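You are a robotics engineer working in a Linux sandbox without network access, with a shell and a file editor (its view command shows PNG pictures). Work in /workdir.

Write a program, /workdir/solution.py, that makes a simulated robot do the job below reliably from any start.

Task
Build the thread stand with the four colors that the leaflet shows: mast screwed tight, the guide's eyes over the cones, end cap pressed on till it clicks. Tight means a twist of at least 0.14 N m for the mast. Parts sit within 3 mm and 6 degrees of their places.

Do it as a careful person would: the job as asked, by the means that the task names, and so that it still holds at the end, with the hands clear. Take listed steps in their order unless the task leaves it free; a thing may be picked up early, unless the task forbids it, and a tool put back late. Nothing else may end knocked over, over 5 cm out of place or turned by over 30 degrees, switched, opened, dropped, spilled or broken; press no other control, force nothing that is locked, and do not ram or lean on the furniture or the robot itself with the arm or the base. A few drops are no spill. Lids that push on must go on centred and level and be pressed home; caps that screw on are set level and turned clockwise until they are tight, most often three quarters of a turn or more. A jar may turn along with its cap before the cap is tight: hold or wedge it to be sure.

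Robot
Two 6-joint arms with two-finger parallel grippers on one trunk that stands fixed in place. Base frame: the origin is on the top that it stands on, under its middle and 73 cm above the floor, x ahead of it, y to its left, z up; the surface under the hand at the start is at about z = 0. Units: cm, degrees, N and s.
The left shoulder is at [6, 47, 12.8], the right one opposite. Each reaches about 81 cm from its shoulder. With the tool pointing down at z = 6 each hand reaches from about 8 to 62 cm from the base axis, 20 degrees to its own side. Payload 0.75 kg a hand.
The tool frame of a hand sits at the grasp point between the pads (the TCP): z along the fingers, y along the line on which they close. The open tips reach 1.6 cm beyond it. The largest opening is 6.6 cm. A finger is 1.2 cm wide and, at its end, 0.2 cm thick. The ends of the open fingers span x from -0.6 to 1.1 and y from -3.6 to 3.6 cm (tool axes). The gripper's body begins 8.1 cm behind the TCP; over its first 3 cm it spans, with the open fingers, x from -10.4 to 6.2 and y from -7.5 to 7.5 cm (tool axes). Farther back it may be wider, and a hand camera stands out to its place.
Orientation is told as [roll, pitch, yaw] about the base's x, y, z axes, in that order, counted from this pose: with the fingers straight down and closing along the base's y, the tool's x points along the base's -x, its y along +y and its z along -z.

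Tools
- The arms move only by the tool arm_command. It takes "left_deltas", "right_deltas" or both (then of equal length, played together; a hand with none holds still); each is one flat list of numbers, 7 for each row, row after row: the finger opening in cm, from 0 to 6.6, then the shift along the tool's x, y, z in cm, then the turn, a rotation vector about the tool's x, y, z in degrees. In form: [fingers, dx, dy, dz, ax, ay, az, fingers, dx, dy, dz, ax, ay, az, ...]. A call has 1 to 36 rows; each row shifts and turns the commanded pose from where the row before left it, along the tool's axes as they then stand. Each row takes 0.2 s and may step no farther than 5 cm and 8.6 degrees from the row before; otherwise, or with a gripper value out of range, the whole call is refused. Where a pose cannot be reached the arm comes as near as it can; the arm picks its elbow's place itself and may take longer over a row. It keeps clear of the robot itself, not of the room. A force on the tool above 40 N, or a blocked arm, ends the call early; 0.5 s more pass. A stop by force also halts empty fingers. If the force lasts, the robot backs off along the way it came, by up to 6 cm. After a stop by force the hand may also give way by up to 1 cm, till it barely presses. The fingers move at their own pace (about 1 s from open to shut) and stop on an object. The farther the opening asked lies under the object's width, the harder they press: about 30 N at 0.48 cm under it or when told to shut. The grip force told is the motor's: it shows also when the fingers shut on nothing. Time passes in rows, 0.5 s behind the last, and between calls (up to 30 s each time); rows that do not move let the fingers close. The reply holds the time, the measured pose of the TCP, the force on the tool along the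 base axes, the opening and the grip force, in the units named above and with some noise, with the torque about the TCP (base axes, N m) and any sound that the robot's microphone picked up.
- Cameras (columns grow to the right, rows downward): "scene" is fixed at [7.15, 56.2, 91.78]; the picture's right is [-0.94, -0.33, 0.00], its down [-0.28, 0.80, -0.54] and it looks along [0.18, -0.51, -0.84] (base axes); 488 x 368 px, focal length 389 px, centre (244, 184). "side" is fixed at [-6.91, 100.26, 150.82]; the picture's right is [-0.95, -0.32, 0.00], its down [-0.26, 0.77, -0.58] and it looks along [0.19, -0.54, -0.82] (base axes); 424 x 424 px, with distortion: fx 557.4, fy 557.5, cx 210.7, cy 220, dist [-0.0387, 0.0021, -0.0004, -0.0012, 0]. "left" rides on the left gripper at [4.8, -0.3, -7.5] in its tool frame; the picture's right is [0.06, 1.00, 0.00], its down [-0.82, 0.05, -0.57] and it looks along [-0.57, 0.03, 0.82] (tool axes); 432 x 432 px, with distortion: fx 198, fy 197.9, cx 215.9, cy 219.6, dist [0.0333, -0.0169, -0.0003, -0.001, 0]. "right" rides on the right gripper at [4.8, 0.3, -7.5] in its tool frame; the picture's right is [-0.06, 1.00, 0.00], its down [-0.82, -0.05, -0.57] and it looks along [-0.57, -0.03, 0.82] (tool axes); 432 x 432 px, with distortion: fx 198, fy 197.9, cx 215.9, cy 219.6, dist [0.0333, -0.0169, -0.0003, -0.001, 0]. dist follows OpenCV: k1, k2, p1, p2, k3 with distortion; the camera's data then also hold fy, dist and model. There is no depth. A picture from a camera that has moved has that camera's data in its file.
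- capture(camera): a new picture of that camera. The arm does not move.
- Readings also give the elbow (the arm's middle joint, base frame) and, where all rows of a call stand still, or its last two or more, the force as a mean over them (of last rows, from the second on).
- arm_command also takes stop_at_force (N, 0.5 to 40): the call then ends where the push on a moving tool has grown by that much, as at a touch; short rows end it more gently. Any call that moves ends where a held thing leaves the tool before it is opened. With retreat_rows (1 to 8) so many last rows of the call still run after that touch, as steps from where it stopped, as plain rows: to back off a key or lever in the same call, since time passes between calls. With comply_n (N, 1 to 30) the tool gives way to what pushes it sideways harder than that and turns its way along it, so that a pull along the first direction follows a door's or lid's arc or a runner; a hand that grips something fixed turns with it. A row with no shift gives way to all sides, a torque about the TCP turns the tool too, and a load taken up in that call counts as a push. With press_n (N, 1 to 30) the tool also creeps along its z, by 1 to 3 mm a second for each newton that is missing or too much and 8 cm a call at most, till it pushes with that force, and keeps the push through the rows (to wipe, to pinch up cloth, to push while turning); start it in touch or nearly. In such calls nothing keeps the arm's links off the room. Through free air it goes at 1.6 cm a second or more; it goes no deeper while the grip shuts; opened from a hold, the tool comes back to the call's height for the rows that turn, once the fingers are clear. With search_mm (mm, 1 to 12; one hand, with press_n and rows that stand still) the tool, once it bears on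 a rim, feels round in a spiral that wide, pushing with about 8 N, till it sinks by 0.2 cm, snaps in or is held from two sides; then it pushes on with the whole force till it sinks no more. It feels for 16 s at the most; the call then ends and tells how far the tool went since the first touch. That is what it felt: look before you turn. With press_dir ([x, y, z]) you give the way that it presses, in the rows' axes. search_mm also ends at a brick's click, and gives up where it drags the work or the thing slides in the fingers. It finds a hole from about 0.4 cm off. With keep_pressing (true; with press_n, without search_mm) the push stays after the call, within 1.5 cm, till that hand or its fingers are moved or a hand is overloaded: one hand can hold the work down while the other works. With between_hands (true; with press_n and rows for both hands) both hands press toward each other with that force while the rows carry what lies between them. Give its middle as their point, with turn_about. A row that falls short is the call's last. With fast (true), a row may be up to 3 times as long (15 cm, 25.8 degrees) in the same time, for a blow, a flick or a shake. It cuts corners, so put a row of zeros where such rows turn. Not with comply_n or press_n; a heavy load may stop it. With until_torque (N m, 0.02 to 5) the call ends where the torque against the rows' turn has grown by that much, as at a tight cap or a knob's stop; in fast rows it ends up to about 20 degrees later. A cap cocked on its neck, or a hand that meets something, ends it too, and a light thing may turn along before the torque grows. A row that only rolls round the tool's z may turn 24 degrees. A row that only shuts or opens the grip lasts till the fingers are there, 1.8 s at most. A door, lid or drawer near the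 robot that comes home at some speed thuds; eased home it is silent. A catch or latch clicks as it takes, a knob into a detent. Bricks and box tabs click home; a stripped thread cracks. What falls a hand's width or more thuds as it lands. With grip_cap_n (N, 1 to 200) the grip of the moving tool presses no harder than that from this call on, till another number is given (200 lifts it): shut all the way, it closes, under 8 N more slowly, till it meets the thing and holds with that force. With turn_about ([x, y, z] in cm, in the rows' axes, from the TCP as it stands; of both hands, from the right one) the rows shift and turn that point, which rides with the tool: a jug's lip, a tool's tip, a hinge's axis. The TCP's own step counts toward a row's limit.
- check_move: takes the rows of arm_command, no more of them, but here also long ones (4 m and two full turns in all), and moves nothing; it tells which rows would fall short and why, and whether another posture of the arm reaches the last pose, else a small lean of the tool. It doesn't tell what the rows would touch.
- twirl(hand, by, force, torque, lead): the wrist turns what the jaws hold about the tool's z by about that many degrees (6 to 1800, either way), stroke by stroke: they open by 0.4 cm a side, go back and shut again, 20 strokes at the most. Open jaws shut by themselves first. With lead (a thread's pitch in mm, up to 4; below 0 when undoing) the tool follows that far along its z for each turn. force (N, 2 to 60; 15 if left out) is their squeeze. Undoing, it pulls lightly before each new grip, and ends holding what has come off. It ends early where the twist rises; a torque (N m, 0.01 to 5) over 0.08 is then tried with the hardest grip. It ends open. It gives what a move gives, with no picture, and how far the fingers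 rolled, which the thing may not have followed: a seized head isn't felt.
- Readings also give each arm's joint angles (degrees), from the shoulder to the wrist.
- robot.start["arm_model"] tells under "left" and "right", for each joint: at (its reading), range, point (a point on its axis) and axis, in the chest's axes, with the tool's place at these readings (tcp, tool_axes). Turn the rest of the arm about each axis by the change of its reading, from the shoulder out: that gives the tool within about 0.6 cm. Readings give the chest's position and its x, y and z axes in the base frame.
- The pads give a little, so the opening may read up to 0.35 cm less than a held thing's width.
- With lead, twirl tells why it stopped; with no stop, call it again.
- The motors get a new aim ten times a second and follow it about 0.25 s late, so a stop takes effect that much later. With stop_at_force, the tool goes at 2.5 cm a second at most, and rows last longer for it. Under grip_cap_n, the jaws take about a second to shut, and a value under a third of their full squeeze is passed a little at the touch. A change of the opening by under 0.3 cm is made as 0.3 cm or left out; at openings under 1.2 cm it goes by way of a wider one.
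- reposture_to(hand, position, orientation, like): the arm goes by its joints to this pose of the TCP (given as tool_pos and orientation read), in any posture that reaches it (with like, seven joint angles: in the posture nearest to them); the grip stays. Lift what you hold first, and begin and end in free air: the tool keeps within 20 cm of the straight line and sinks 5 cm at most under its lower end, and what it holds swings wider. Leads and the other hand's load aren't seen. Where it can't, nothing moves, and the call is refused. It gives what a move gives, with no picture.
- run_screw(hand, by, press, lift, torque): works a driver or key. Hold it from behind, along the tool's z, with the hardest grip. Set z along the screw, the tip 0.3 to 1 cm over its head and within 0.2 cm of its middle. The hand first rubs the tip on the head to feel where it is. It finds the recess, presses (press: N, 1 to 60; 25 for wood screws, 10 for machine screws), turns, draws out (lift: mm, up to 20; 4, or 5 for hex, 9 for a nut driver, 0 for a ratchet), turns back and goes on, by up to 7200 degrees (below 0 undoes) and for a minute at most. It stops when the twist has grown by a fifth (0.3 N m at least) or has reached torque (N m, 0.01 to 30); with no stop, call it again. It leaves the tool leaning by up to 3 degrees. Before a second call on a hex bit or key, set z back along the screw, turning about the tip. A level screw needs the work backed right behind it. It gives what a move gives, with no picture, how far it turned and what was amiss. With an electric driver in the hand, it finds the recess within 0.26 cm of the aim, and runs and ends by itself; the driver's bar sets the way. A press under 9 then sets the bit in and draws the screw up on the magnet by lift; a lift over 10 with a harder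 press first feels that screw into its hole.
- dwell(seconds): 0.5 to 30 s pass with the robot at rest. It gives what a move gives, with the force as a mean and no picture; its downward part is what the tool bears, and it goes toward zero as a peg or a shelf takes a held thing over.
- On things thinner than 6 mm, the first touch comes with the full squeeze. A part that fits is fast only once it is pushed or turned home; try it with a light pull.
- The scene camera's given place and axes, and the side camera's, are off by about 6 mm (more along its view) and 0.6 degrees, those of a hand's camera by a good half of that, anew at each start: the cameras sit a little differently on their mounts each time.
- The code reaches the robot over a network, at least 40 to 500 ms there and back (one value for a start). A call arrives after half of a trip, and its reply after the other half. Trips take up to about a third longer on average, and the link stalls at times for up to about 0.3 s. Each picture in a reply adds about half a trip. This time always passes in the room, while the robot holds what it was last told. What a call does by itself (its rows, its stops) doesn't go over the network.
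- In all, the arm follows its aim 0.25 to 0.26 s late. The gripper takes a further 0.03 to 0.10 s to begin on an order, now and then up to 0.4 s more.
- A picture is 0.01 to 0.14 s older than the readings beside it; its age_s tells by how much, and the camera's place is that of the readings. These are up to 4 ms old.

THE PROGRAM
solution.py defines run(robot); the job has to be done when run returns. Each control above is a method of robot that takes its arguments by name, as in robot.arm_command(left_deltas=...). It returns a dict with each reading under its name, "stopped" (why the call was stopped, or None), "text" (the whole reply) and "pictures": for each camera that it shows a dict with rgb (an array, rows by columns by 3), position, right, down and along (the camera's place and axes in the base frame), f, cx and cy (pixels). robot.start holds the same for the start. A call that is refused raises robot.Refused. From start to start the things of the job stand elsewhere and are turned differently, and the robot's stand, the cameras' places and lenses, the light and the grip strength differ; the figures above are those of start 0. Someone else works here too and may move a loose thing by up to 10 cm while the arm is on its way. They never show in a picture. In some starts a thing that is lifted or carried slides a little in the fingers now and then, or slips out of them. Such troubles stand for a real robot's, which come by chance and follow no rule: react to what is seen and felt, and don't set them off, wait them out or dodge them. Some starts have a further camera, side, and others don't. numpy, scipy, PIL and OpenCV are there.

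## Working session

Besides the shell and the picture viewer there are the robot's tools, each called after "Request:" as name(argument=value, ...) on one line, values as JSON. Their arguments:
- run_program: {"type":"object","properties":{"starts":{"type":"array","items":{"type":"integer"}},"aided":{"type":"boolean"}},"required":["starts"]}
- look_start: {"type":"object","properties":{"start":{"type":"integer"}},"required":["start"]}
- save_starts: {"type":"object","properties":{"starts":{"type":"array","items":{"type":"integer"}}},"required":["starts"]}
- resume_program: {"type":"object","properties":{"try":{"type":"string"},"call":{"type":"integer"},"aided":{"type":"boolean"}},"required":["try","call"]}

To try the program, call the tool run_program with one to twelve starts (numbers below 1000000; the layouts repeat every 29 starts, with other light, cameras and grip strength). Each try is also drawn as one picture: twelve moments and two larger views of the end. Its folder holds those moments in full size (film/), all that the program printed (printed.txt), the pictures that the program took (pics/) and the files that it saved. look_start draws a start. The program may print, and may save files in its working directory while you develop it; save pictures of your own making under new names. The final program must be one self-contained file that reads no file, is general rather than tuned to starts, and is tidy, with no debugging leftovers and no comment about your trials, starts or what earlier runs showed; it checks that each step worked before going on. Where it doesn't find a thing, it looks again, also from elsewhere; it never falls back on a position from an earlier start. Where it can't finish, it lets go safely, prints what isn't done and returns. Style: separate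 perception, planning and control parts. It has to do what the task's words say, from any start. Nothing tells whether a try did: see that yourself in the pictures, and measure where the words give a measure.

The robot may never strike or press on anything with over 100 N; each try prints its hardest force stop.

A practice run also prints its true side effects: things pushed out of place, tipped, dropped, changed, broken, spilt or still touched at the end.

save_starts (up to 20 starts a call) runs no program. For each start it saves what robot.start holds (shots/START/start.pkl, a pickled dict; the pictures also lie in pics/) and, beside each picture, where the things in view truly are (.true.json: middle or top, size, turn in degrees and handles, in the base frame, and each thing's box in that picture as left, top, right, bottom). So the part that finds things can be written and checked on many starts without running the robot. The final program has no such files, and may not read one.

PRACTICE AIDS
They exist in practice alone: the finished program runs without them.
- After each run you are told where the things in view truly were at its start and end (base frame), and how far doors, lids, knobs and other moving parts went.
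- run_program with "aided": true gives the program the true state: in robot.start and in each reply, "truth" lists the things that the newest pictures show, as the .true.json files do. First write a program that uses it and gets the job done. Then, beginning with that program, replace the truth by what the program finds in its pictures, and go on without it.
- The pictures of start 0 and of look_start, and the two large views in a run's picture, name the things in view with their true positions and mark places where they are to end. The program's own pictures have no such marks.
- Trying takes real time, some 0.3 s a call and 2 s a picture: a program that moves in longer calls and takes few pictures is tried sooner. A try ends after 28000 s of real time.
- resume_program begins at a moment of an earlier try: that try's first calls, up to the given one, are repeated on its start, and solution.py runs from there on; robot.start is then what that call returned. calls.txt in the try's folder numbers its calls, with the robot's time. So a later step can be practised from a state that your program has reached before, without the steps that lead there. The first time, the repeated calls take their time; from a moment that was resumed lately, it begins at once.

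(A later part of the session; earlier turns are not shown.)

```bash
cd /workdir && cat src/85_job.py src/90_run.py
```

```text
# ======================================================================================
# Control: the assembly
# ======================================================================================
TIGHT = 0.27  # N m as read at the wrist, with its friction; the mast needs 0.14
FIRMEST_PUSH = 33.0  # N
FEELING_STEP = 0.22
ALIGNED = 1.6  # degrees between the guide's bar and the row of cones


def has_slid(before, after):
    """Whether two poses of a held part differ by more than their measuring does."""
    change = before.inverse() @ after
    return abs(change.p[2]) > 0.4 or change.tilt > 5


class Assembler(Worker):
    """Fits the parts to the base."""

    def aim(self, arm, step):
        """Looks at the load and at what it goes onto: its pose on the seat, as this arm reckons places.
        A mast that is screwed on moves with the base."""
        room, hover, view = self.room, arm.pose, self.look(arm)
        base, support, with_base = room.one(BASE), room.one(step.support), False
        for turn, shift in enumerate(peeks(self.space(arm), view, support)):
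            if turn or shift.any():
                self.slide(arm, hover, hover.shifted(shift))
                view = self.look(arm)
            if support is not base:
                with_base |= room.refit(base, [view]) and support.screwed
            if room.refit(support, [view]):
                break
        else:
            if not with_base:
                raise Trouble(f"the {step.support.name} is not where it was")
        seat = Pose(support.pose(step.on_support), base.pose.R)
        seat, held = arm.pose @ view.tool.inverse() @ seat, arm.pose @ arm.load.pose
        return Pose(seat.p, swing(held.axis, seat.axis) @ held.R) if step.shape.spins else seat

    def feel(self, arm, foot, top, up, play):
        """Lowers the tool in small steps, keeping its point `foot` centred, past the pose `top` at which that
        meets a pin. Returns whether it went on, and how far off centre it was when it last went freely."""
        q = arm.solve(top)
        if q is None:
            raise Trouble("the pin is out of reach")
        down = arm.steer(q, foot) @ -up
        self.hands.follow({arm: np.array([arm.q, q - HOVER * down, q - 1.0 * down])}, 1.0)
        lag, pauses, offset, miss = 0.0, 5, np.zeros(3), arm.pose(foot) - top(foot)
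        while lag < (0.25 if miss @ up < 0.12 else 0.7) and miss @ up > -0.5 and arm.force @ up < 20:
            height, side = miss @ up, miss - up * (miss @ up)
            if lag < 0.1 or height > 0.12:
                offset = side
            pause = pauses > 0 and np.linalg.norm(side) > 0.65 * play and 0.02 < height < 0.4
            pauses, step = pauses - pause, 0.0 if pause else FEELING_STEP
            self.hands.nudge(arm, -side - up * step, foot)
            miss = arm.pose(foot) - top(foot)
            sunk = height - miss @ up
            lag = 0.0 if sunk > 0.6 * FEELING_STEP else max(0.0, lag + 0.73 * step - sunk)
        return miss @ up <= -0.5, offset

    def still_held(self, arm, pose):
        """Looks whether the load is at this pose in the fingers."""
        self.look(arm)
        return not (arm.load.doubted or has_slid(pose, arm.load.pose))

    def lower(self, arm, seat):
        """Takes a load that has gone onto its pin down to its seat; tells whether it got there.
        The mast is pushed on a little: beside its stud, it would sink farther."""
        before, is_mast = arm.load.pose, arm.load.shape is MAST
        if not self.still_held(arm, before):
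            return False
        side = seat.local(arm.pose(before.p))[:2]
        self.slide(arm, seat @ Pose((*side, -0.3)) @ before.inverse(), speed=0.9, free=False)
        for _ in range(2 * is_mast):
            self.slide(arm, arm.pose.shifted(-0.4 * seat.axis), speed=0.9, free=False)
        height = seat.local(arm.pose(before.p))[2]
        return (abs(height) < 0.45 if is_mast else height < 0.8) and self.still_held(arm, before)

    def start_thread(self, arm):
        """Turns the mast that has just been set on its stud, so that the thread holds it upright."""
        mast = arm.pose @ arm.load.pose
        tools = strokes(Space(self.room, arm, arm.opening), mast.shifted(-0.15 * mast.axis), arm.load.pose.inverse())[0]
        if len(tools) > 1:
            self.hands.follow({arm: np.array([arm.solve(tool) for tool in tools[:17]])}, 3.0, free=False, until_torque=0.1)

    def insert(self, arm, step, tool):
        """Puts the load on its seat, feeling round for the pin if it misses, unless it slides in the fingers."""
        handling, up, planned = step.handling, self.room.one(BASE).pose.axis, arm.load.pose
        hover = tool.shifted(up * (handling.entry + HOVER))
        self.travel(arm, self.space(arm).drawn_in(hover.shifted(up * HOVER), (0, 0.6, 1.2, 1.8)) or hover)
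        search, self.hands.heard = Search(handling.play), ""
        for _ in range(20):
            seat, aimed = self.aim(arm, step), search.likeliest()
            if arm.load.doubted or has_slid(planned, arm.load.pose):
                return
            top = (seat @ arm.load.pose.inverse()).shifted(aimed + up * handling.entry)
            on, offset = self.feel(arm, arm.load.pose.p, top, up, handling.play)
            if on and self.lower(arm, seat):
                break
            search.missed(aimed + offset)
            self.slide(arm, arm.pose.shifted(up * (HOVER + (top.p - arm.pose.p) @ up)), speed=1.0)
        else:
            raise Trouble(f"the {step.shape.name} does not go onto its pin")
        if step.shape is MAST:
            self.start_thread(arm)
        base = self.room.one(BASE)
        view = self.release(arm, Pose(self.room.one(step.support).pose(step.on_support), seat.R))
        self.room.refit(base, [view])

    def seated(self, step):
        """Whether the step's part is on its seat; from then on it moves with the base."""
        base = self.room.one(BASE).pose
        for part in self.room.all(step.shape):
            if step.accepts(base, part.pose):
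                part.seat = base.inverse() @ part.pose
                return True
        return False

    def fit(self, step):
        """Brings a part to its seat, from wherever it lies or is held."""
        for _ in range(8):
            if self.seated(step):
                return
            if not any(arm.load for arm in self.arms):
                if step.shape is CAP:
                    self.inspect(self.room.one(CAP))
                planner = Planner(self.room, self.arms, step)
                part, *how = planner.grasp()
                self.pick(part, *how, planner.lift(part.pose))
            for arm in [arm for arm in self.arms if arm.load]:
                self.park(self.hands.other(arm))
                planner, hold = Planner(self.room, self.arms, step), held(arm.load, arm.width)
                tool, final = (planner.aside(arm, hold), False) if arm.load.doubted else planner.destination(arm, hold)
                if final:
                    self.insert(arm, step, tool)
                else:
                    self.put_down(arm, tool)
        raise Trouble(f"the {step.shape.name} does not sit right")

    def straddle(self, mast):
        """Brings open fingers round the mast's collar. Returns the arm, its hold and the tool poses of a stroke."""
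        room, base = self.room, self.room.one(BASE)
        arm, hold = screwing_plan(room, self.arms, mast)
        self.park(self.hands.other(arm))
        arm.grip, space = hold.wide, Space(room, arm, hold.wide, ignore=mast)
        tools = stroke(space, mast.pose, hold.pose)
        self.travel(arm, space.backed(tools[len(tools) // 2]))
        view = self.look(arm)
        if not (room.refit(base, [view]) and room.refit(mast, [view])):
            raise Trouble("the mast is not where it was")
        tools = stroke(space, arm.pose @ view.tool.inverse() @ thread_axis(base.pose, mast.pose), hold.pose)
        if len(tools) < 3:
            raise Trouble("the mast is out of reach")
        self.slide(arm, tools[len(tools) // 2])
        return arm, hold, tools

    def tighten(self, arm, path):
        """Turns on in small steps with the hardest grip; tells whether the mast got tight.
        It gives up if the collar starts to roll out of the fingers."""
        twists, width = [], arm.opening
        for q in joint_steps(path, 2)[1:]:
            self.hands.send({arm: arm.rows([q]) + arm.still(2)})
            twists.append(-arm.torque @ arm.pose.axis)
            if arm.opening < width - 0.12 or len(twists) >= 8 and max(twists[-3:]) < 0.1:
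                break
            if twists[-1] >= TIGHT or sum(twist > 0.7 * TIGHT for twist in twists) >= 4:
                return True
        return False

    def turn_mast(self, arm, hold, tools, firmly):
        """One stroke. Returns whether the mast resisted it, and how far the closing fingers were drawn aside."""
        hands, path = self.hands, np.array([arm.solve(tool) for tool in tools])
        hands.follow({arm: np.vstack([arm.q, path[joint_distance(path, arm.q).argmin()::-1]])}, 4.2)
        self.settle(arm, tools[0], 0.12)
        hands.set_grip(arm, 0, grip_cap_n=200 if firmly else 12)
        if abs(arm.opening - hold.width) > 0.7:
            raise Trouble("the fingers did not close on the mast as they should")
        drawn, path = abs(tools[0].local(arm.pose.p)[1]), path - path[0] + arm.q
        resisted = self.tighten(arm, path) if firmly else hands.follow({arm: path}, 4.2, free=False, until_torque=0.06)
        hands.relax(arm)
        hands.set_grip(arm, hold.wide, grip_cap_n=200)
        arm.resume()
        return resisted, drawn

    def screw(self):
        """Turns the mast home stroke by stroke with a light grip, then tight with a hard one.
        If the fingers find it off their middle, the base has crept, and the hand takes aim again."""
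        room, mast, base = self.room, self.room.one(MAST), self.room.one(BASE)
        arm, hold, tools = self.straddle(mast)
        snug = False
        for _ in range(40):
            resisted, drawn = self.turn_mast(arm, hold, tools, firmly=snug)
            mast.screwed, snug = snug and resisted, resisted
            if mast.screwed:
                break
            if drawn > 0.22:
                self.back_off(arm)
                arm, hold, tools = self.straddle(mast)
        self.back_off(arm)
        room.place(mast, base.pose @ Pose(BOSS + UP * MAST_SEATED))
        view = self.look(arm)
        if not (room.refit(base, [view]) and mast.screwed):
            raise Trouble("the mast does not get tight")
        room.refit(mast, [view])

    def clicked(self):
        return "snap" in self.hands.heard or "click" in self.hands.heard

    def press_cap(self):
        """Presses on the cap's dome with the shut finger tips, harder and harder, till it clicks."""
        room, hands = self.room, self.hands
        cap, up = room.one(CAP), room.one(BASE).pose.axis
        arm, hold = touching_plan(room, self.arms, cap, DOME_HOLDS)
        self.park(hands.other(arm))
        arm.grip, tool, before = hold.wide, cap.pose @ hold.pose, cap.middle
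        self.travel(arm, self.space(arm).backed(tool))
        view = self.look(arm)
        if not room.refit(cap, [view]):
            raise Trouble("the end cap is not where it was")
        tool = arm.pose @ view.tool.inverse() @ tool.shifted(cap.middle - before + 0.2 * up)
        hands.set_grip(arm, 0)
        self.feel(arm, hold.pose.local(UP * CAP_HEIGHT), tool, up, 0.3)
        q = arm.q
        for force in range(6, 49, 3):
            if not self.clicked() and arm.force @ up < FIRMEST_PUSH:
                hands.send({arm: arm.rows([q + arm.bend(q, -force * up)]) + arm.still(2)})
        hands.relax(arm)
        self.back_off(arm)
        if not self.clicked():
            raise Trouble("the end cap does not click")

    def align_guide(self):
        """Checks that the guide's eyes are over the cones. If not, the fingers shut where its bar should be."""
        room, hands = self.room, self.hands
        guide, base = room.one(GUIDE), room.one(BASE)
        arm, hold = touching_plan(room, self.arms, guide, BAR_HOLDS)
        self.park(hands.other(arm))
        arm.grip = hold.wide
        self.travel(arm, self.space(arm).backed(guide.pose @ hold.pose))
        for tolerance in (ALIGNED, ALIGNED, ALIGNED, 2 * ALIGNED):
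            view = self.look(arm)
            room.refit(base, [view])
            if not room.refit(guide, [view]):
                raise Trouble("the thread guide is not where it was")
            if abs(guide.seat.yaw) < tolerance:
                return
            tool = arm.pose @ view.tool.inverse() @ guide.pose @ flat_pose(0, 0, 0, -guide.seat.yaw) @ hold.pose
            self.slide(arm, tool)
            self.settle(arm, tool, 0.1)
            hands.set_grip(arm, 0, grip_cap_n=8)
            hands.set_grip(arm, hold.wide, grip_cap_n=200)
            self.back_off(arm)
        raise Trouble("the guide's eyes are not over the cones")

    def do(self, step):
        self.fit(step)
        if step.shape is MAST:
            self.screw()
        elif step.shape is CAP:
            if not self.clicked():
                self.press_cap()
            self.align_guide()

    def read_leaflet(self):
        """Surveys the table until all parts are found and the leaflet's colours are plain."""
        views = self.first_survey()
        for turn in range(1, 5):
            leaflets = self.room.all(LEAFLET)
            colours = read_colours(views, leaflets[0].pose, self.room.parts) if leaflets else None
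            if colours and (turn > 2 or all(len(self.room.all(shape)) >= count for shape, count in INVENTORY.items())):
                return colours
            views = views + self.survey(turn)
        raise Trouble("the leaflet can't be read")

    def persist(self, step, troubles):
        """Does a step; after trouble it looks over the table and takes the step up from what it sees."""
        for attempt in range(6):
            try:
                if attempt:
                    self.recover()
                    self.survey(attempt - 1, step)
                return self.do(step)
            except troubles as trouble:
                print(f"{step.shape.name}: {trouble}")
        raise Trouble(f"gave up on the {step.shape.name}")

    def clear_hands(self, step):
        """Sets down what is still held for a step, and parks both arms."""
        self.recover()
        for arm in [arm for arm in self.arms if arm.load]:
            self.put_down(arm, Planner(self.room, self.arms, step).aside(arm, held(arm.load, arm.width)))
        for arm in sorted(self.arms, key=lambda arm: abs(arm.pose.p[1])):
            self.park(arm)
def run(robot):
    assembler, troubles = Assembler(robot), (Trouble, robot.Refused)
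    steps = None
    try:
        colours = assembler.read_leaflet()
        print("The leaflet shows:", ", ".join(colours))
        steps = assembly_steps(colours)
        while steps:
            assembler.persist(steps[0], troubles)
            steps.pop(0)
        print("The thread stand is built.")
    except troubles as trouble:
        left = "the whole stand" if steps is None else ", ".join(step.shape.name for step in steps)
        print(f"Stopped: {trouble}. Not done: {left}.")
    try:
        assembler.clear_hands(steps[0] if steps else None)
    except troubles as trouble:
        print(f"The hands are not parked: {trouble}.")
```

```bash
cd /workdir && cat src/60_space.py src/55_room.py
```

```text
# ======================================================================================
# Planning: postures and free paths
# ======================================================================================
EASY_POSTURE = np.array([[-150, 150], [-95, 64], [20, 170], [-130, 130], [14, 118], [-165, 165]])
POSTURE_MARGIN = np.array([6, 6, 12, 6, 6, 6])
BACK_OFF = 6.0


def segment_distance(points, a, b):
    along = np.clip((points - a) @ (b - a) / ((b - a) @ (b - a)), 0, 1)
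    return np.linalg.norm(points - a - along[:, None] * (b - a), axis=1).min(initial=99.0)


def strain(q):
    """How awkward a posture is: a stretched elbow, a twisted or straight wrist and joints near their limits."""
    spare = np.minimum(q - EASY_POSTURE[:, 0], EASY_POSTURE[:, 1] - q) / POSTURE_MARGIN
    return ((max(0, 45 - q[2]) / 10) ** 2 + (q[3] / 45) ** 2 + (max(0, 30 - q[4]) / 8) ** 2 + (q[5] / 110) ** 2
            + 16 * max(0, 1 - spare.min()) ** 2)


def joint_distance(a, b):
    """About how far, in cm, the hand goes between two postures."""
    return np.abs((b - a) * [0.9, 0.9, 0.7, 0.35, 0.4, 0.25]).max(-1)


def joint_path(corners):
    steps = [np.linspace(a, b, int(joint_distance(a, b) / 1.2) + 2)[1:] for a, b in zip(corners, corners[1:])]
    return np.vstack([corners[0]] + steps)


def joint_steps(path, parts):
    """A path with each of its steps cut into parts."""
    return np.vstack([np.linspace(a, b, parts, endpoint=False) for a, b in zip(path, path[1:])])


class Space:
    """The room as one arm meets it, with what that arm carries."""

    def __init__(self, room, arm, opening, load=None, ignore=None, extra=()):
        self.arm, self.board, self.load, self.leaflets = arm, room.board, load, room.all(LEAFLET)
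        clouds = [part.pose(part.shape.cloud) for part in room.others(ignore) if part.shape is not LEAFLET]
        points = np.vstack([TRUNK.cloud[::3], *extra, *clouds])
        self.obstacles, self.tall = np.vstack([points, ARM_FOOT + arm.chain.shoulder]), points[points[:, 2] > 9]
        self.fingers = finger_shape(round(opening, 1))

    def posture(self, pose):
        """Joint angles for a tool pose, or None where it isn't in easy reach."""
        q = self.arm.solve(pose)
        if q is None or (q < EASY_POSTURE[:, 0]).any() or (q > EASY_POSTURE[:, 1]).any():
            return None
        return q

    def gap(self, q, low=False):
        """The least distance of arm and load from anything. If `low`, the fingers may skim what is under them."""
        tool, joints = self.arm.place(q)
        body, fingers = tool(HAND_BODY.corners), tool(self.fingers.corners)
        hand = np.vstack([body, fingers])
        local = tool.local(self.obstacles)
        skim = (fingers[:, 2] - ground_height(self.board, fingers)).min()
        beside = local[self.obstacles[:, 2] > fingers[:, 2].min() - 0.1] if low else local
        gaps = [HAND_BODY.distance(local), self.fingers.distance(beside) + 0.6 * low,
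                (body[:, 2] - ground_height(self.board, body)).min(), 6.0 if low and skim > 0 else skim,
                flat_distance(tool.p, joints[1]) - 12, ([68, 88] - np.abs(hand[:, :2])).min(),
                segment_distance(self.tall, joints[3], joints[4]) - 4.5,
                segment_distance(self.tall, joints[2], joints[3]) - 3.5,
                segment_distance(self.tall, joints[1], joints[2]) - 3.5]
        if self.load:
            pose = tool @ self.load.pose
            corners = pose(self.load.shape.corners[::4])
            hand = np.vstack([hand, corners])
            gaps += [self.load.shape.distance(pose.local(self.obstacles)),
                     (corners[:, 2] - ground_height(self.board, corners)).min()]
        return min(gaps + [LEAFLET.distance(leaflet.pose.local(hand)) - 0.5 for leaflet in self.leaflets])

    def backed(self, pose, distance=BACK_OFF):
        """A tool pose drawn back along the fingers, leaning outward as far as it takes to reach it; or None."""
        back = pose @ Pose((0, 0, -distance))
        outward = cross(unit((pose.p - self.arm.chain.shoulder) * [1, 1, 0]), UP)
        options = (back.turned(outward * lean) for lean in range(0, 21, 4))
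        return next((option for option in options if self.posture(option) is not None), None)

    def best(self, options, rise, limit=np.inf):
        """Of (cost, tool pose) options to work at and `rise` (a vector) above, the least awkward: (cost, pose)."""
        rated = []
        for cost, pose in options:
            top = self.posture(pose.shifted(rise))
            q = None if top is None else self.posture(pose)
            if q is not None:
                rated.append((cost + max(strain(q), strain(top)), pose, q, top))
        best = (limit, None)
        for cost, pose, q, top in sorted(rated, key=lambda option: option[0]):
            if cost >= best[0]:
                break
            gap = self.gap(q, low=True)
            back = self.backed(pose) if gap > 0.8 else None
            if back:
                gap = min([gap] + [self.gap(way, low=True) for way in (top, (q + top) / 2, self.posture(back))])
                if gap > 0.8 and cost + max(0, 3 - gap) ** 2 < best[0]:
                    best = (cost + max(0, 3 - gap) ** 2, pose)
        return best if best[1] else (np.inf, None)

    def drawn_in(self, pose, distances):
        """A tool pose drawn toward the shoulder by the first of these distances that brings it in reach; or None."""
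        inward = unit((self.arm.chain.shoulder - pose.p) * [1, 1, 0])
        options = (pose.shifted(inward * distance) for distance in distances)
        return next((option for option in options if self.posture(option) is not None), None)

    def _waypoints(self, start, goal):
        """Postures over both ends and scattered about the way between them."""
        poses = [self.drawn_in(self.arm.place(end)[0].raised(height), range(0, 18, 3))
                 for end in (start, goal) for height in (4, 8, 13, 19, 26)]
        chance = np.random.default_rng(0)
        for share in np.linspace(0, 1, 90):
            pose = self.arm.place(start + share * (goal - start))[0]
            if self.load is not None and self.load.shape in (MAST, GUIDE):
                pose = Pose(pose.p, swing((pose @ self.load.pose).axis, UP) @ pose.R)
            poses.append(pose.shifted(chance.uniform((-18, -18, -2), (18, 18, 14))))
        return [q for q in map(self.posture, filter(None, poses)) if q is not None]

    def route(self, start, goal, clearance):
        """A short path between two postures that keeps a clearance, less only near its ends; or None."""
        ends = [min(clearance, self.gap(q)) - 0.15 for q in (start, goal)]

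        def clear(q):
            ramps = (end + 0.1 * clearance * max(0, joint_distance(at, q) - 5) for end, at in zip(ends, (start, goal)))
            return self.gap(q) >= min(clearance, *ramps)

        def free(a, b):
            return all(clear(q) for q in np.random.default_rng(0).permutation(joint_path([a, b])))

        if free(start, goal):
            return joint_path([start, goal])
        nodes = np.array([start, goal] + [q for q in self._waypoints(start, goal) if clear(q)])
        lengths, checked = joint_distance(nodes[:, None], nodes[None]) + 6.0, set()
        while True:
            before, order = dijkstra(lengths, indices=1, return_predecessors=True)[1], [0]
            if before[0] < 0:
                return None
            while order[-1] != 1:
                order.append(before[order[-1]])
            for a, b in zip(order, order[1:]):
                if (a, b) not in checked and not free(nodes[a], nodes[b]):
                    lengths[a, b] = lengths[b, a] = 0
                    break
                checked.add((a, b))
            else:
                return joint_path(nodes[order])
# ======================================================================================
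# Perception: keeping track of the room
# ======================================================================================
INVENTORY = {LEAFLET: 1, BASE: 1, PEG_BLOCK: 1, MAST: 1,
             **{CONES[colour]: 1 for colour in ("red", "beige", "blue", "black", "white")},
             HOLDER: 4, GUIDE: 1, CAP: 1}
WIDE_SEARCH = (12, 8, 5, 3, 2)


def contrast(view, shape, pose):
    """How much more of a shape's materials shows just inside its outline than just outside."""
    points, normals = contour(view, [pose(piece) for piece in shape.pieces], finger_hulls(view), spacing=8)
    across = view.project(points)[:, None] + normals[:, None] * np.array([[-12], [-6], [6], [12]])
    return np.sum(sample(view.share(*shape.materials), across) @ [1, 1, -1, -1]) / (len(points) + 5)


def filling(views, shape, pose, others):
    """How much of a shape the views would show in this pose, and how much of that has its colour."""
    points, shown = pose(shape.skin), []
    for view in views:
        seen = ~hidden(view, points, blockers(view, others, pose(shape.middle)))
        shown.extend(sample(view.share(*shape.materials), view.project(points[seen])))
    return len(shown) / len(points), np.sum(shown) / (len(shown) + 1)


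def unsunk(view, shape, pose, board):
    """A small thing's distance shows poorly: a pose that lies too deep is drawn up along the line of sight."""
    corners, sight = pose(shape.corners), view.pose.p - pose(shape.middle)
    return pose.shifted(sight / sight[2] * max(0.0, ground_height(board, corners).min() - corners[:, 2].min()))


def pinched(view, shape, pose):
    """Whether a part at this pose is as wide between the pads as the fingers stand."""
    pads = [view.tool(PAD + [0, side * view.opening / 2, 0]) for side in (-1, 1)]
    return abs(sum(shape.distances(pose.local(pad)).min() for pad in pads)) < 0.7


def likely_slips(view, shape, prior, pads):
    """The poses into which a held part has most likely slid or pivoted."""
    (along, closing), sinks = view.tool.R.T[:2], np.arange(-1.0, 4.6, 0.5)
    if shape is MAST:
        return ([prior.shifted(-prior.axis * sink) for sink in sinks]
                + [prior.turned(closing * pivot, pads) for pivot in range(-30, 31, 2)])
    poses = [prior.shifted(along * side - prior.axis * sink).turned(closing * pivot, pads)
             for pivot in range(-100, 101, 10) for sink in sinks for side in (-1, -0.5, 0, 0.5, 1)]
    return sorted(poses, key=lambda pose: -contrast(view, shape, pose))[:20]


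def leanings(shape, pose):
    """A pose and, for the mast, those into which it tips on its foot while it is not screwed on."""
    leans = np.vstack([ring(lean, 0.0, count=int(2.2 * lean)) for lean in (3, 6, 9, 12)]) if shape is MAST else []
    return [pose] + [pose.turned(lean) for lean in leans]


def better_fit(near, far):
    """A fit found near the last pose, unless one of those found farther off is plainly better."""
    best = max(far, key=lambda fit: fit.support)
    return best if best.holds(0.68, 20) and best.support > near.support + 3 + 0.1 * near.count else near


def backdrop(view, mast, base):
    """The place on the base, in its own frame, before which a view shows the socket of a held mast."""
    eye, rim = base.local(view.pose.p), base.local(mast(UP * SOCKET_HEIGHT))
    return eye + (rim - eye) * (BOSS[2] - eye[2]) / (rim[2] - eye[2])


def fit_load(view, load, others):
    """Finds a held part in the hand's picture; it may have slid or pivoted between the pads.
    Before the boss, whose edge is much like its own, the mast's socket can't be made out."""
    def fitted(prior, **options):
        spread = (3, 3, 0.01 if load.shape is MAST else 3, 0.25, 0.25, 0.4)
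        fit = fit_pose([view], load.shape, prior, spread, others, pivot=prior.local(pads), **options)
        return fit if pinched(view, load.shape, fit.pose) else Fit(prior)

    prior, pads = view.tool @ load.pose, view.tool([0, 0, 1.1])
    bases = [part.pose for part in others if part.shape is BASE]
    if load.shape is MAST and any(flat_distance(backdrop(view, prior, base), BOSS) < 2.4 for base in bases):
        view.carried = [Part(MAST, prior)]
        return False
    starts = [prior] + [prior.turned(turn, pads) for turn in ring(1.0, 0.0, count=4) if load.shape is MAST]
    fit = best_fit(fitted(prior, start=start) for start in starts)
    if fit.share < 0.75 or load.shape is MAST:  # its dark collar may seem to fit where it has slid away
        fit = better_fit(fit, [fitted(slip, reaches=WIDE_SEARCH) for slip in likely_slips(view, load.shape, prior, pads)])
    load.unseen = 0 if fit.holds(0.45, 20) else load.unseen + 1
    if not load.unseen:
        load.pose = view.tool.inverse() @ fit.pose
    view.carried = [Part(load.shape, view.tool @ load.pose)]
    return not load.unseen


class Room:
    """The board and the parts that lie about or are fitted to the base."""

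    def __init__(self, calibration):
        self.calibration, self.parts = calibration, []
        self.feet = [chain.shoulder for chain in calibration.chains.values()]

    @property
    def board(self):
        return self.calibration.board

    def all(self, shape):
        return [part for part in self.parts if part.shape is shape]

    def one(self, shape):
        for part in self.all(shape):
            return part
        raise Trouble(f"the {shape.name} is not in sight")

    def others(self, part):
        return [other for other in self.parts if other is not part]

    def place(self, part, pose):
        part.pose = pose
        base = self.one(BASE)
        if part.seat:
            part.seat = base.pose.inverse() @ pose
        for other in self.parts:
            if other.seat:
                other.pose = base.pose @ other.seat

    def refit(self, part, views):
        """Follows a part in new views, first taking it that it rests as it did; tells whether it is there."""
        others = self.others(part)
        level = lies_level(part.shape, part.pose, self.board)
        tilt, height = (0.05, 0.03) if level else {BASE: (0.1, 0.05), GUIDE: (5.0, 0.2)}.get(part.shape, (1.0, 0.2))
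        yaw = 0.05 if part.shape.spins and part.pose.tilt < 3 else 5
        prior = flat_pose(*part.pose.p, part.pose.yaw) if level and part.pose.tilt < 3 else part.pose
        fit = fit_pose(views, part.shape, prior, (tilt, tilt, yaw, 1, 1, height), others)
        if not fit.holds(0.8, 15):
            fit = better_fit(fit, [fit_pose(views, part.shape, prior, (tilt, tilt, 2 * yaw, 1.5, 1.5, height), others, WIDE_SEARCH)])
        enough, tilt = (0.55, 3) if part.shape in (BASE, MAST) else (0.8, 6)
        if not (part.screwed or fit.holds(enough, 15)):
            fit = better_fit(fit, [fit_pose(views, part.shape, start, (tilt, tilt, 2 * yaw, 1.5, 1.5, 0.5), others, WIDE_SEARCH)
                                   for start in leanings(part.shape, part.pose)])
        there = fit.holds(0.65, 45) if part.screwed else fit.holds(0.8, 15) or fit.holds()
        if there:
            self.place(part, unsunk(views[0], CAP, fit.pose, self.board) if part.shape is CAP else fit.pose)
        return there

    def check(self, view):
        """Raises Trouble if a loose part that should show in a view is gone."""
        for part in self.parts:
            if part.seat or part.doubted or part.shape in (LEAFLET, MAST) or np.linalg.norm(part.middle - view.pose.p) > 32:
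                continue
            shown, coloured = filling([view], part.shape, part.pose, self.others(part))
            if shown > 0.6 and coloured < 0.12:
                part.doubted = True
                raise Trouble(f"the {part.shape.name} is no longer where it was")

    def _confirm(self, part, views):
        near = [view for view in nearest_views(views, part.middle, 7) if np.linalg.norm(view.pose.p - part.middle) < 50]
        return part.seat or part.shape is LEAFLET or len(near) < 2 or self.refit(part, near)

    def _find_on_pin(self, views, shape, poses):
        """Adds a part that sits on a pin, in about one of these poses."""
        if any(flat_distance(part.pose.p, poses[0].p) < 2.5 for part in self.all(shape)):
            return
        views, spread = nearest_views(views, poses[0](shape.pieces[0].mean(0)), 7), (3, 3, 2, 0.15, 0.15, 0.4)
        fit = best_fit(fit_pose(views, shape, pose, spread, self.parts, WIDE_SEARCH[1:])
                       for station in poses for pose in leanings(shape, station))
        if fit.holds() and filling(views, shape, fit.pose, self.parts)[1] > 0.25:
            self.parts.append(Part(shape, fit.pose))

    def _find_base(self, chart):
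        fitted = [part for part in self.parts if part.seat]
        self.parts = [part for part in self.parts if not part.seat]
        self.parts += [Part(BASE, fit.pose) for fit in find_parts(chart, self, BASE, 1)] + fitted
        if fitted:
            self.place(self.one(BASE), self.one(BASE).pose)

    def take_stock(self, views, held=(), step=None):
        """Keeps the parts that the views bear out and searches them for the rest. The part of the
        step that is under way may be on its pin, or may have rolled toward the robot."""
        def missing(shape):
            return INVENTORY[shape] - len(self.all(shape)) - held.count(shape)

        self.parts = [part for part in self.parts if self._confirm(part, views)]
        middle = self.board.p[1]
        chart = MaterialMap(views, (1 if step else 8, middle - 62), (72, middle + 62))
        for shape in INVENTORY:
            if step and shape is step.shape and missing(shape):
                self._find_on_pin(views, shape, step.stations(self.one(BASE).pose))
            if not missing(shape):
                continue
            if shape is BASE:
                self._find_base(chart)
            elif shape is MAST:
                for block in self.all(PEG_BLOCK):
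                    self._find_on_pin(views, MAST, [block.pose.raised(PEG_BLOCK_TOP)])
            else:
                self.parts += [Part(shape, fit.pose) for fit in find_parts(chart, self, shape, missing(shape))]
```

```bash
cd /workdir && cat src/50_find.py src/00_head.py; cd dev && OMP_NUM_THREADS=1 timeout 500 python3 t113.py
```

```text
# ======================================================================================
# Perception: finding things
# ======================================================================================
def ground_height(board, points):
    """Height of the board or the table under each point."""
    return BOARD_TOP * (np.abs(board.local(points)[..., :2]) < BOARD_HALF + 0.3).all(-1)


def clear_pixels(view, others=()):
    """Which pixels show neither the fingers nor one of these parts."""
    mask = np.ones(view.size[::-1], np.uint8)
    for corners, _ in blockers(view, others):
        sides = np.linspace(corners, np.roll(corners, -1, 0), 8, axis=1).reshape(-1, 2) / view.focal[0]
        outline = view.project(view.pose(np.c_[sides, np.ones(len(sides))]))
        cv2.fillPoly(mask, [np.round(outline).astype(np.int32)], 0)
    return grow(mask, -4)


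class MaterialMap:
    """For a grid of places at any height: how well the pictures agree that a material is there."""
    STEP = 0.7

    def __init__(self, views, low, high, others=()):
        self.views, self.clear = views, [clear_pixels(view, others) for view in views]
        self.grid = np.stack(np.meshgrid(*(np.arange(a, b, self.STEP) for a, b in zip(low, high)), indexing="ij"), -1)
        self.pixels, self.maps = {}, {}

    def _sights(self, z):
        if z not in self.pixels:
            points = np.dstack([self.grid, np.full(self.grid.shape[:2], z)]).reshape(-1, 3)
            self.pixels[z] = []
            for view, clear in zip(self.views, self.clear):
                uv = view.project(points)
                u, v = np.clip(np.round(uv), 0, view.size - 1).astype(np.int16).T
                far = np.linalg.norm(points - view.pose.p, axis=-1)
                weight = view.inside(uv) * clear[v, u] * np.clip(1.6 - far / 45, 0, 1)
                seen = weight > 0
                self.pixels[z].append((seen, v[seen], u[seen], weight[seen].astype(np.float32)))
        return self.pixels[z]

    def level(self, materials, z):
        key = (materials, round(z / self.STEP) * self.STEP)
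        if key not in self.maps:
            votes, voters = np.zeros((2, self.grid[..., 0].size), np.float32)
            for view, (seen, v, u, weight) in zip(self.views, self._sights(key[1])):
                votes[seen] += view.share(*materials)[v, u] * weight
                voters[seen] += weight
            self.maps[key] = (votes / (voters + 0.15)).reshape(self.grid.shape[:2])
        return self.maps[key]

    def match(self, materials, points):
        """For each place of the grid, the mean agreement at these points when shifted there."""
        total = np.zeros(self.grid.shape[:2], np.float32)
        for x, y, z in points:
            shift = np.array([[1, 0, -y / self.STEP], [0, 1, -x / self.STEP]])
            total += cv2.warpAffine(self.level(materials, z), shift, total.shape[::-1], flags=cv2.INTER_NEAREST)
        return total / len(points)


def rest_poses(shape):
    """The ways in which a shape can lie on level ground, with its middle over the origin."""
    for tilt in shape.rests:
        for yaw in [0] if shape.spins and tilt % 180 == 0 else range(0, 360, 20 if shape.spins else 6):
            turn = rot(UP * yaw) @ rot([0, tilt, 0])
            yield Pose(-np.r_[(turn @ shape.middle)[:2], (shape.corners @ turn[2]).min()], turn)


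def guesses(chart, shape, floor):
    """The places of a shape, the likeliest first, each with its likeliest pose for each way to rest."""
    skin = shape.skin[::len(shape.skin) // 70 + 1]
    poses, scores = list(rest_poses(shape)), []
    for pose in poses:
        points = pose(skin)
        around = np.vstack([points + 1.6 * way for way in np.vstack([ring(1.0, 0.0, count=6), UP])])
        around = around[shape.distances(pose.local(around), coloured=True) > 1.1]
        around = around[::len(around) // 40 + 1]
        score = np.zeros(floor.shape)
        for z in np.unique(floor[np.isfinite(floor)]):
            agreement = chart.match(shape.materials, points + UP * z) - 0.6 * chart.match(shape.materials, around + UP * z)
            score[floor == z] = agreement[floor == z]
        scores.append(score)
    scores = np.array(scores)
    kinds = np.array([(round(pose.tilt), heading(pose.R[:, 1])) for pose in poses])
    while scores.max() > 0.1:
        place = np.unravel_index(scores.argmax(), scores.shape)[1:]
        near = np.linalg.norm(chart.grid - chart.grid[place], axis=-1) < 3.5
        local, options = scores[:, near], []
        while local.max() > 0.55 * scores.max():
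            k, i = np.unravel_index(local.argmax(), local.shape)
            options.append(poses[k].shifted(np.r_[chart.grid[near][i], floor[near][i]]))
            local[(kinds[:, 0] == kinds[k, 0]) & (np.abs(wrap(kinds[:, 1] - kinds[k, 1])) < 70)] = -1
        scores[:, near] = -1
        yield options


def lies_level(shape, pose, board):
    """Whether a thing rests wholly on the board or wholly on the table, in one of its usual ways."""
    corners = pose(shape.corners)
    foot = corners[corners[:, 2] < corners[:, 2].min() + 0.7]
    ground = ground_height(board, np.vstack([foot + way for way in ring(0.4, 0.0, count=4)]))
    return (np.ptp(ground) == 0 and abs(corners[:, 2].min() - ground[0]) < 0.2
            and min(abs(pose.tilt - rest) for rest in shape.rests) < 3)


def rest_spread(shape, pose, board):
    """How far a resting thing may be from a guessed pose. On level ground it can't tilt or sink."""
    if not lies_level(shape, pose, board):
        tilt = 3 if shape is BASE else 12
        return tilt, tilt, 10, 1.0, 1.0, 0.5
    if 45 < pose.tilt < 135:
        return 0.3, 0.3, 15, 1.0, 1.0, 0.05
    return 0.05, 0.05, 0.05 if shape.spins else 5, 1.0, 1.0, 0.03


def fit_resting(views, shape, guessed, room):
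    """The best fit of a loose thing from some guessed poses. On the board's rim it may be tipped outward."""
    fits = []
    for pose in guessed:
        at = room.board.local(pose(shape.middle))[:2]
        outward = room.board.R[:, :2] @ (np.sign(at) * (np.abs(at) > BOARD_HALF - 2.5))
        tipped = shape.spins and outward.any() and not lies_level(shape, pose, room.board)
        for angle in (0, 15, 30) if tipped else (0,):
            start = pose.turned(cross(UP, unit(outward)) * angle, pose(shape.middle))
            fits.append(fit_pose(views, shape, start, rest_spread(shape, start, room.board), room.parts, (8, 5, 3, 2)))
            fits[-1].grade += 0.02 * (pose.tilt < 45)
    return best_fit(fits)


def nearest_views(views, point, count):
    """The views that show a point best."""
    point = np.asarray(point, float)
    seeing = [view for view in views if not hidden(view, point[None], finger_hulls(view), 0.0)[0]]
    return sorted(seeing, key=lambda view: np.linalg.norm(view.pose.p - point))[:count]


def free_floor(chart, room, shape):
    """For each place of a map, the height at which a thing could lie there; infinite where none can."""
    places = np.dstack([chart.grid, np.zeros(chart.grid.shape[:2])]).reshape(-1, 3)
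    floor = ground_height(room.board, places)
    places[:, 2] = floor + 1.0
    if shape is LEAFLET:
        floor[room.board.local(places)[:, 0] < BOARD_HALF[0]] = np.inf
    floor[TRUNK.distances(places) < 1] = np.inf
    for foot in room.feet:
        floor[np.linalg.norm((places - foot)[:, :2], axis=1) < 13] = np.inf
    for part in room.parts:
        floor[part.shape.distances(part.pose.local(places)) < (2.0 if part.shape is LEAFLET else 0.7)] = np.inf
    return floor.reshape(chart.grid.shape[:2])


def find_parts(chart, room, shape, count):
    """Fits of up to `count` things of a shape that the room doesn't hold yet, the best first."""
    def is_new(pose):
        return all(flat_distance(pose(shape.middle), fit.pose(shape.middle)) > 3.5 for fit in fits)

    fits = []
    places = (options for options in guesses(chart, shape, free_floor(chart, room, shape)) if is_new(options[0]))
    for options in itertools.islice(places, count + 8):
        fit = fit_resting(nearest_views(chart.views, options[0](shape.skin.mean(0)), 7), shape, options, room)
        if fit.holds(0.62) and is_new(fit.pose):
            fits.append(fit)
        if sum(fit.share > 0.8 for fit in fits) >= count:
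            break
    return sorted(fits, key=lambda fit: -fit.grade)[:count]


def read_colours(views, leaflet, others):
    """The cone colour that the leaflet shows for each pin, or None if the views leave a doubt."""
    patch = np.array(list(itertools.product((-0.15, 0.15), (-0.4, 0.0, 0.4))))
    known = np.log(np.array([MATERIALS[colour][0] for colour in THREAD_COLOURS]) + 10.0)
    costs = []
    for cones, papers in zip(LEAFLET_CONES, LEAFLET_PAPER):
        seen = []
        for cone, paper, view in ((c, p, view) for c, p in zip(cones, papers) for view in views):
            points = leaflet(on_leaflet(np.array([cone, paper])[:, None] + patch))
            uv = view.project(points)
            size = np.linalg.norm(uv[0, 3] - uv[0, 0]) / 0.3
            if size > 2.5 and not hidden(view, points.reshape(-1, 3), blockers(view, others), 6.0).any():
                ink, white = sample(view.colour, uv).mean(1)
                seen.append((size, np.log(ink / white * PAPER_WHITE + 10)))
        if len(seen) < 2:
            return None
        off = np.median([colour for _, colour in sorted(seen, key=lambda s: -s[0])[:5]], axis=0) - known
        light = off.mean(1, keepdims=True)
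        costs.append(np.sum(((off - light) / 0.08) ** 2, 1) + (light[:, 0] / 0.3) ** 2)
    orders = sorted((sum(cost[k] for cost, k in zip(costs, order)), order)
                    for order in itertools.permutations(range(len(THREAD_COLOURS)), len(PINS)))
    return [THREAD_COLOURS[k] for k in orders[0][1]] if orders[1][0] > orders[0][0] + 10 else None
"""Builds the four-cone thread stand that the leaflet shows."""
import functools
import itertools

import cv2
import numpy as np
from scipy import ndimage
from scipy.sparse.csgraph import dijkstra
from scipy.spatial import ConvexHull
from scipy.spatial.transform import Rotation


class Trouble(Exception):
    """A step that did not work out."""
053_start4 4 15 [(array([ 38.4, -27.4,   3.8]), 96, 165)]
     -0.1 right 125 0.3 fing-beige cone
     -0.1 right 125 0.3 fing-beige cone
     -0.2 right 110 -0.2 body-red cone
053_start5 4 15 [(array([ 33.8, -22.4,   3.7]), 96, -100)]
     -0.1 right 95 -0.1 fing-red cone
     -0.2 right 80 -0.1 fing-red cone
     -0.2 right 80 -0.1 fing-red cone
053_start9 4 15 [(array([ 30.4, -17.4,   3.7]), 96, -79)]
     0.1 right 44 0.1 fing-red cone
     -0.0 right 52 -0.0 fing-red cone
     -0.1 right 52 -0.1 fing-red cone
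053_start9 5 14 []
053_start18 3 14 []
053_start23 3 15 [(array([36.3, 19.9,  3.5]), 108, -43)]
     0.4 left 68 0.4 fing-thread guide
     0.4 left 110 0.4 fing-thread guide
     0.4 left 95 0.4 fing-thread guide
053_start23 9 15 [(array([28.2, 28.1,  2.9]), 8, -31)]
     0.2 left 40 0.2 fing-beige cone
     0.1 left 40 0.1 fing-beige cone
     0.1 left 30 0.1 fing-beige cone
053_start25 10 15 [(array([51. , 25.2,  2. ]), 180, -8)]
     -0.4 left 142 -0.4 leaflet
     -0.4 left 142 -0.4 leaflet
     -0.6 left 142 -0.6 leaflet
053_start11 10 15 [(array([26.4, 18.4,  2. ]), 90, -139)]
     1.1 left 55 1.1 body-beige cone
     1.1 left 142 1.5 fing-base
     1.1 left 55 1.1 body-beige cone
053_start1 10 15 [(array([32.3, 15.1,  2. ]), 90, 5)]
     0.6 left 55 0.6 fing-base
     0.6 left 55 0.6 fing-base
     -0.2 left 68 -0.1 body-beige cone
```

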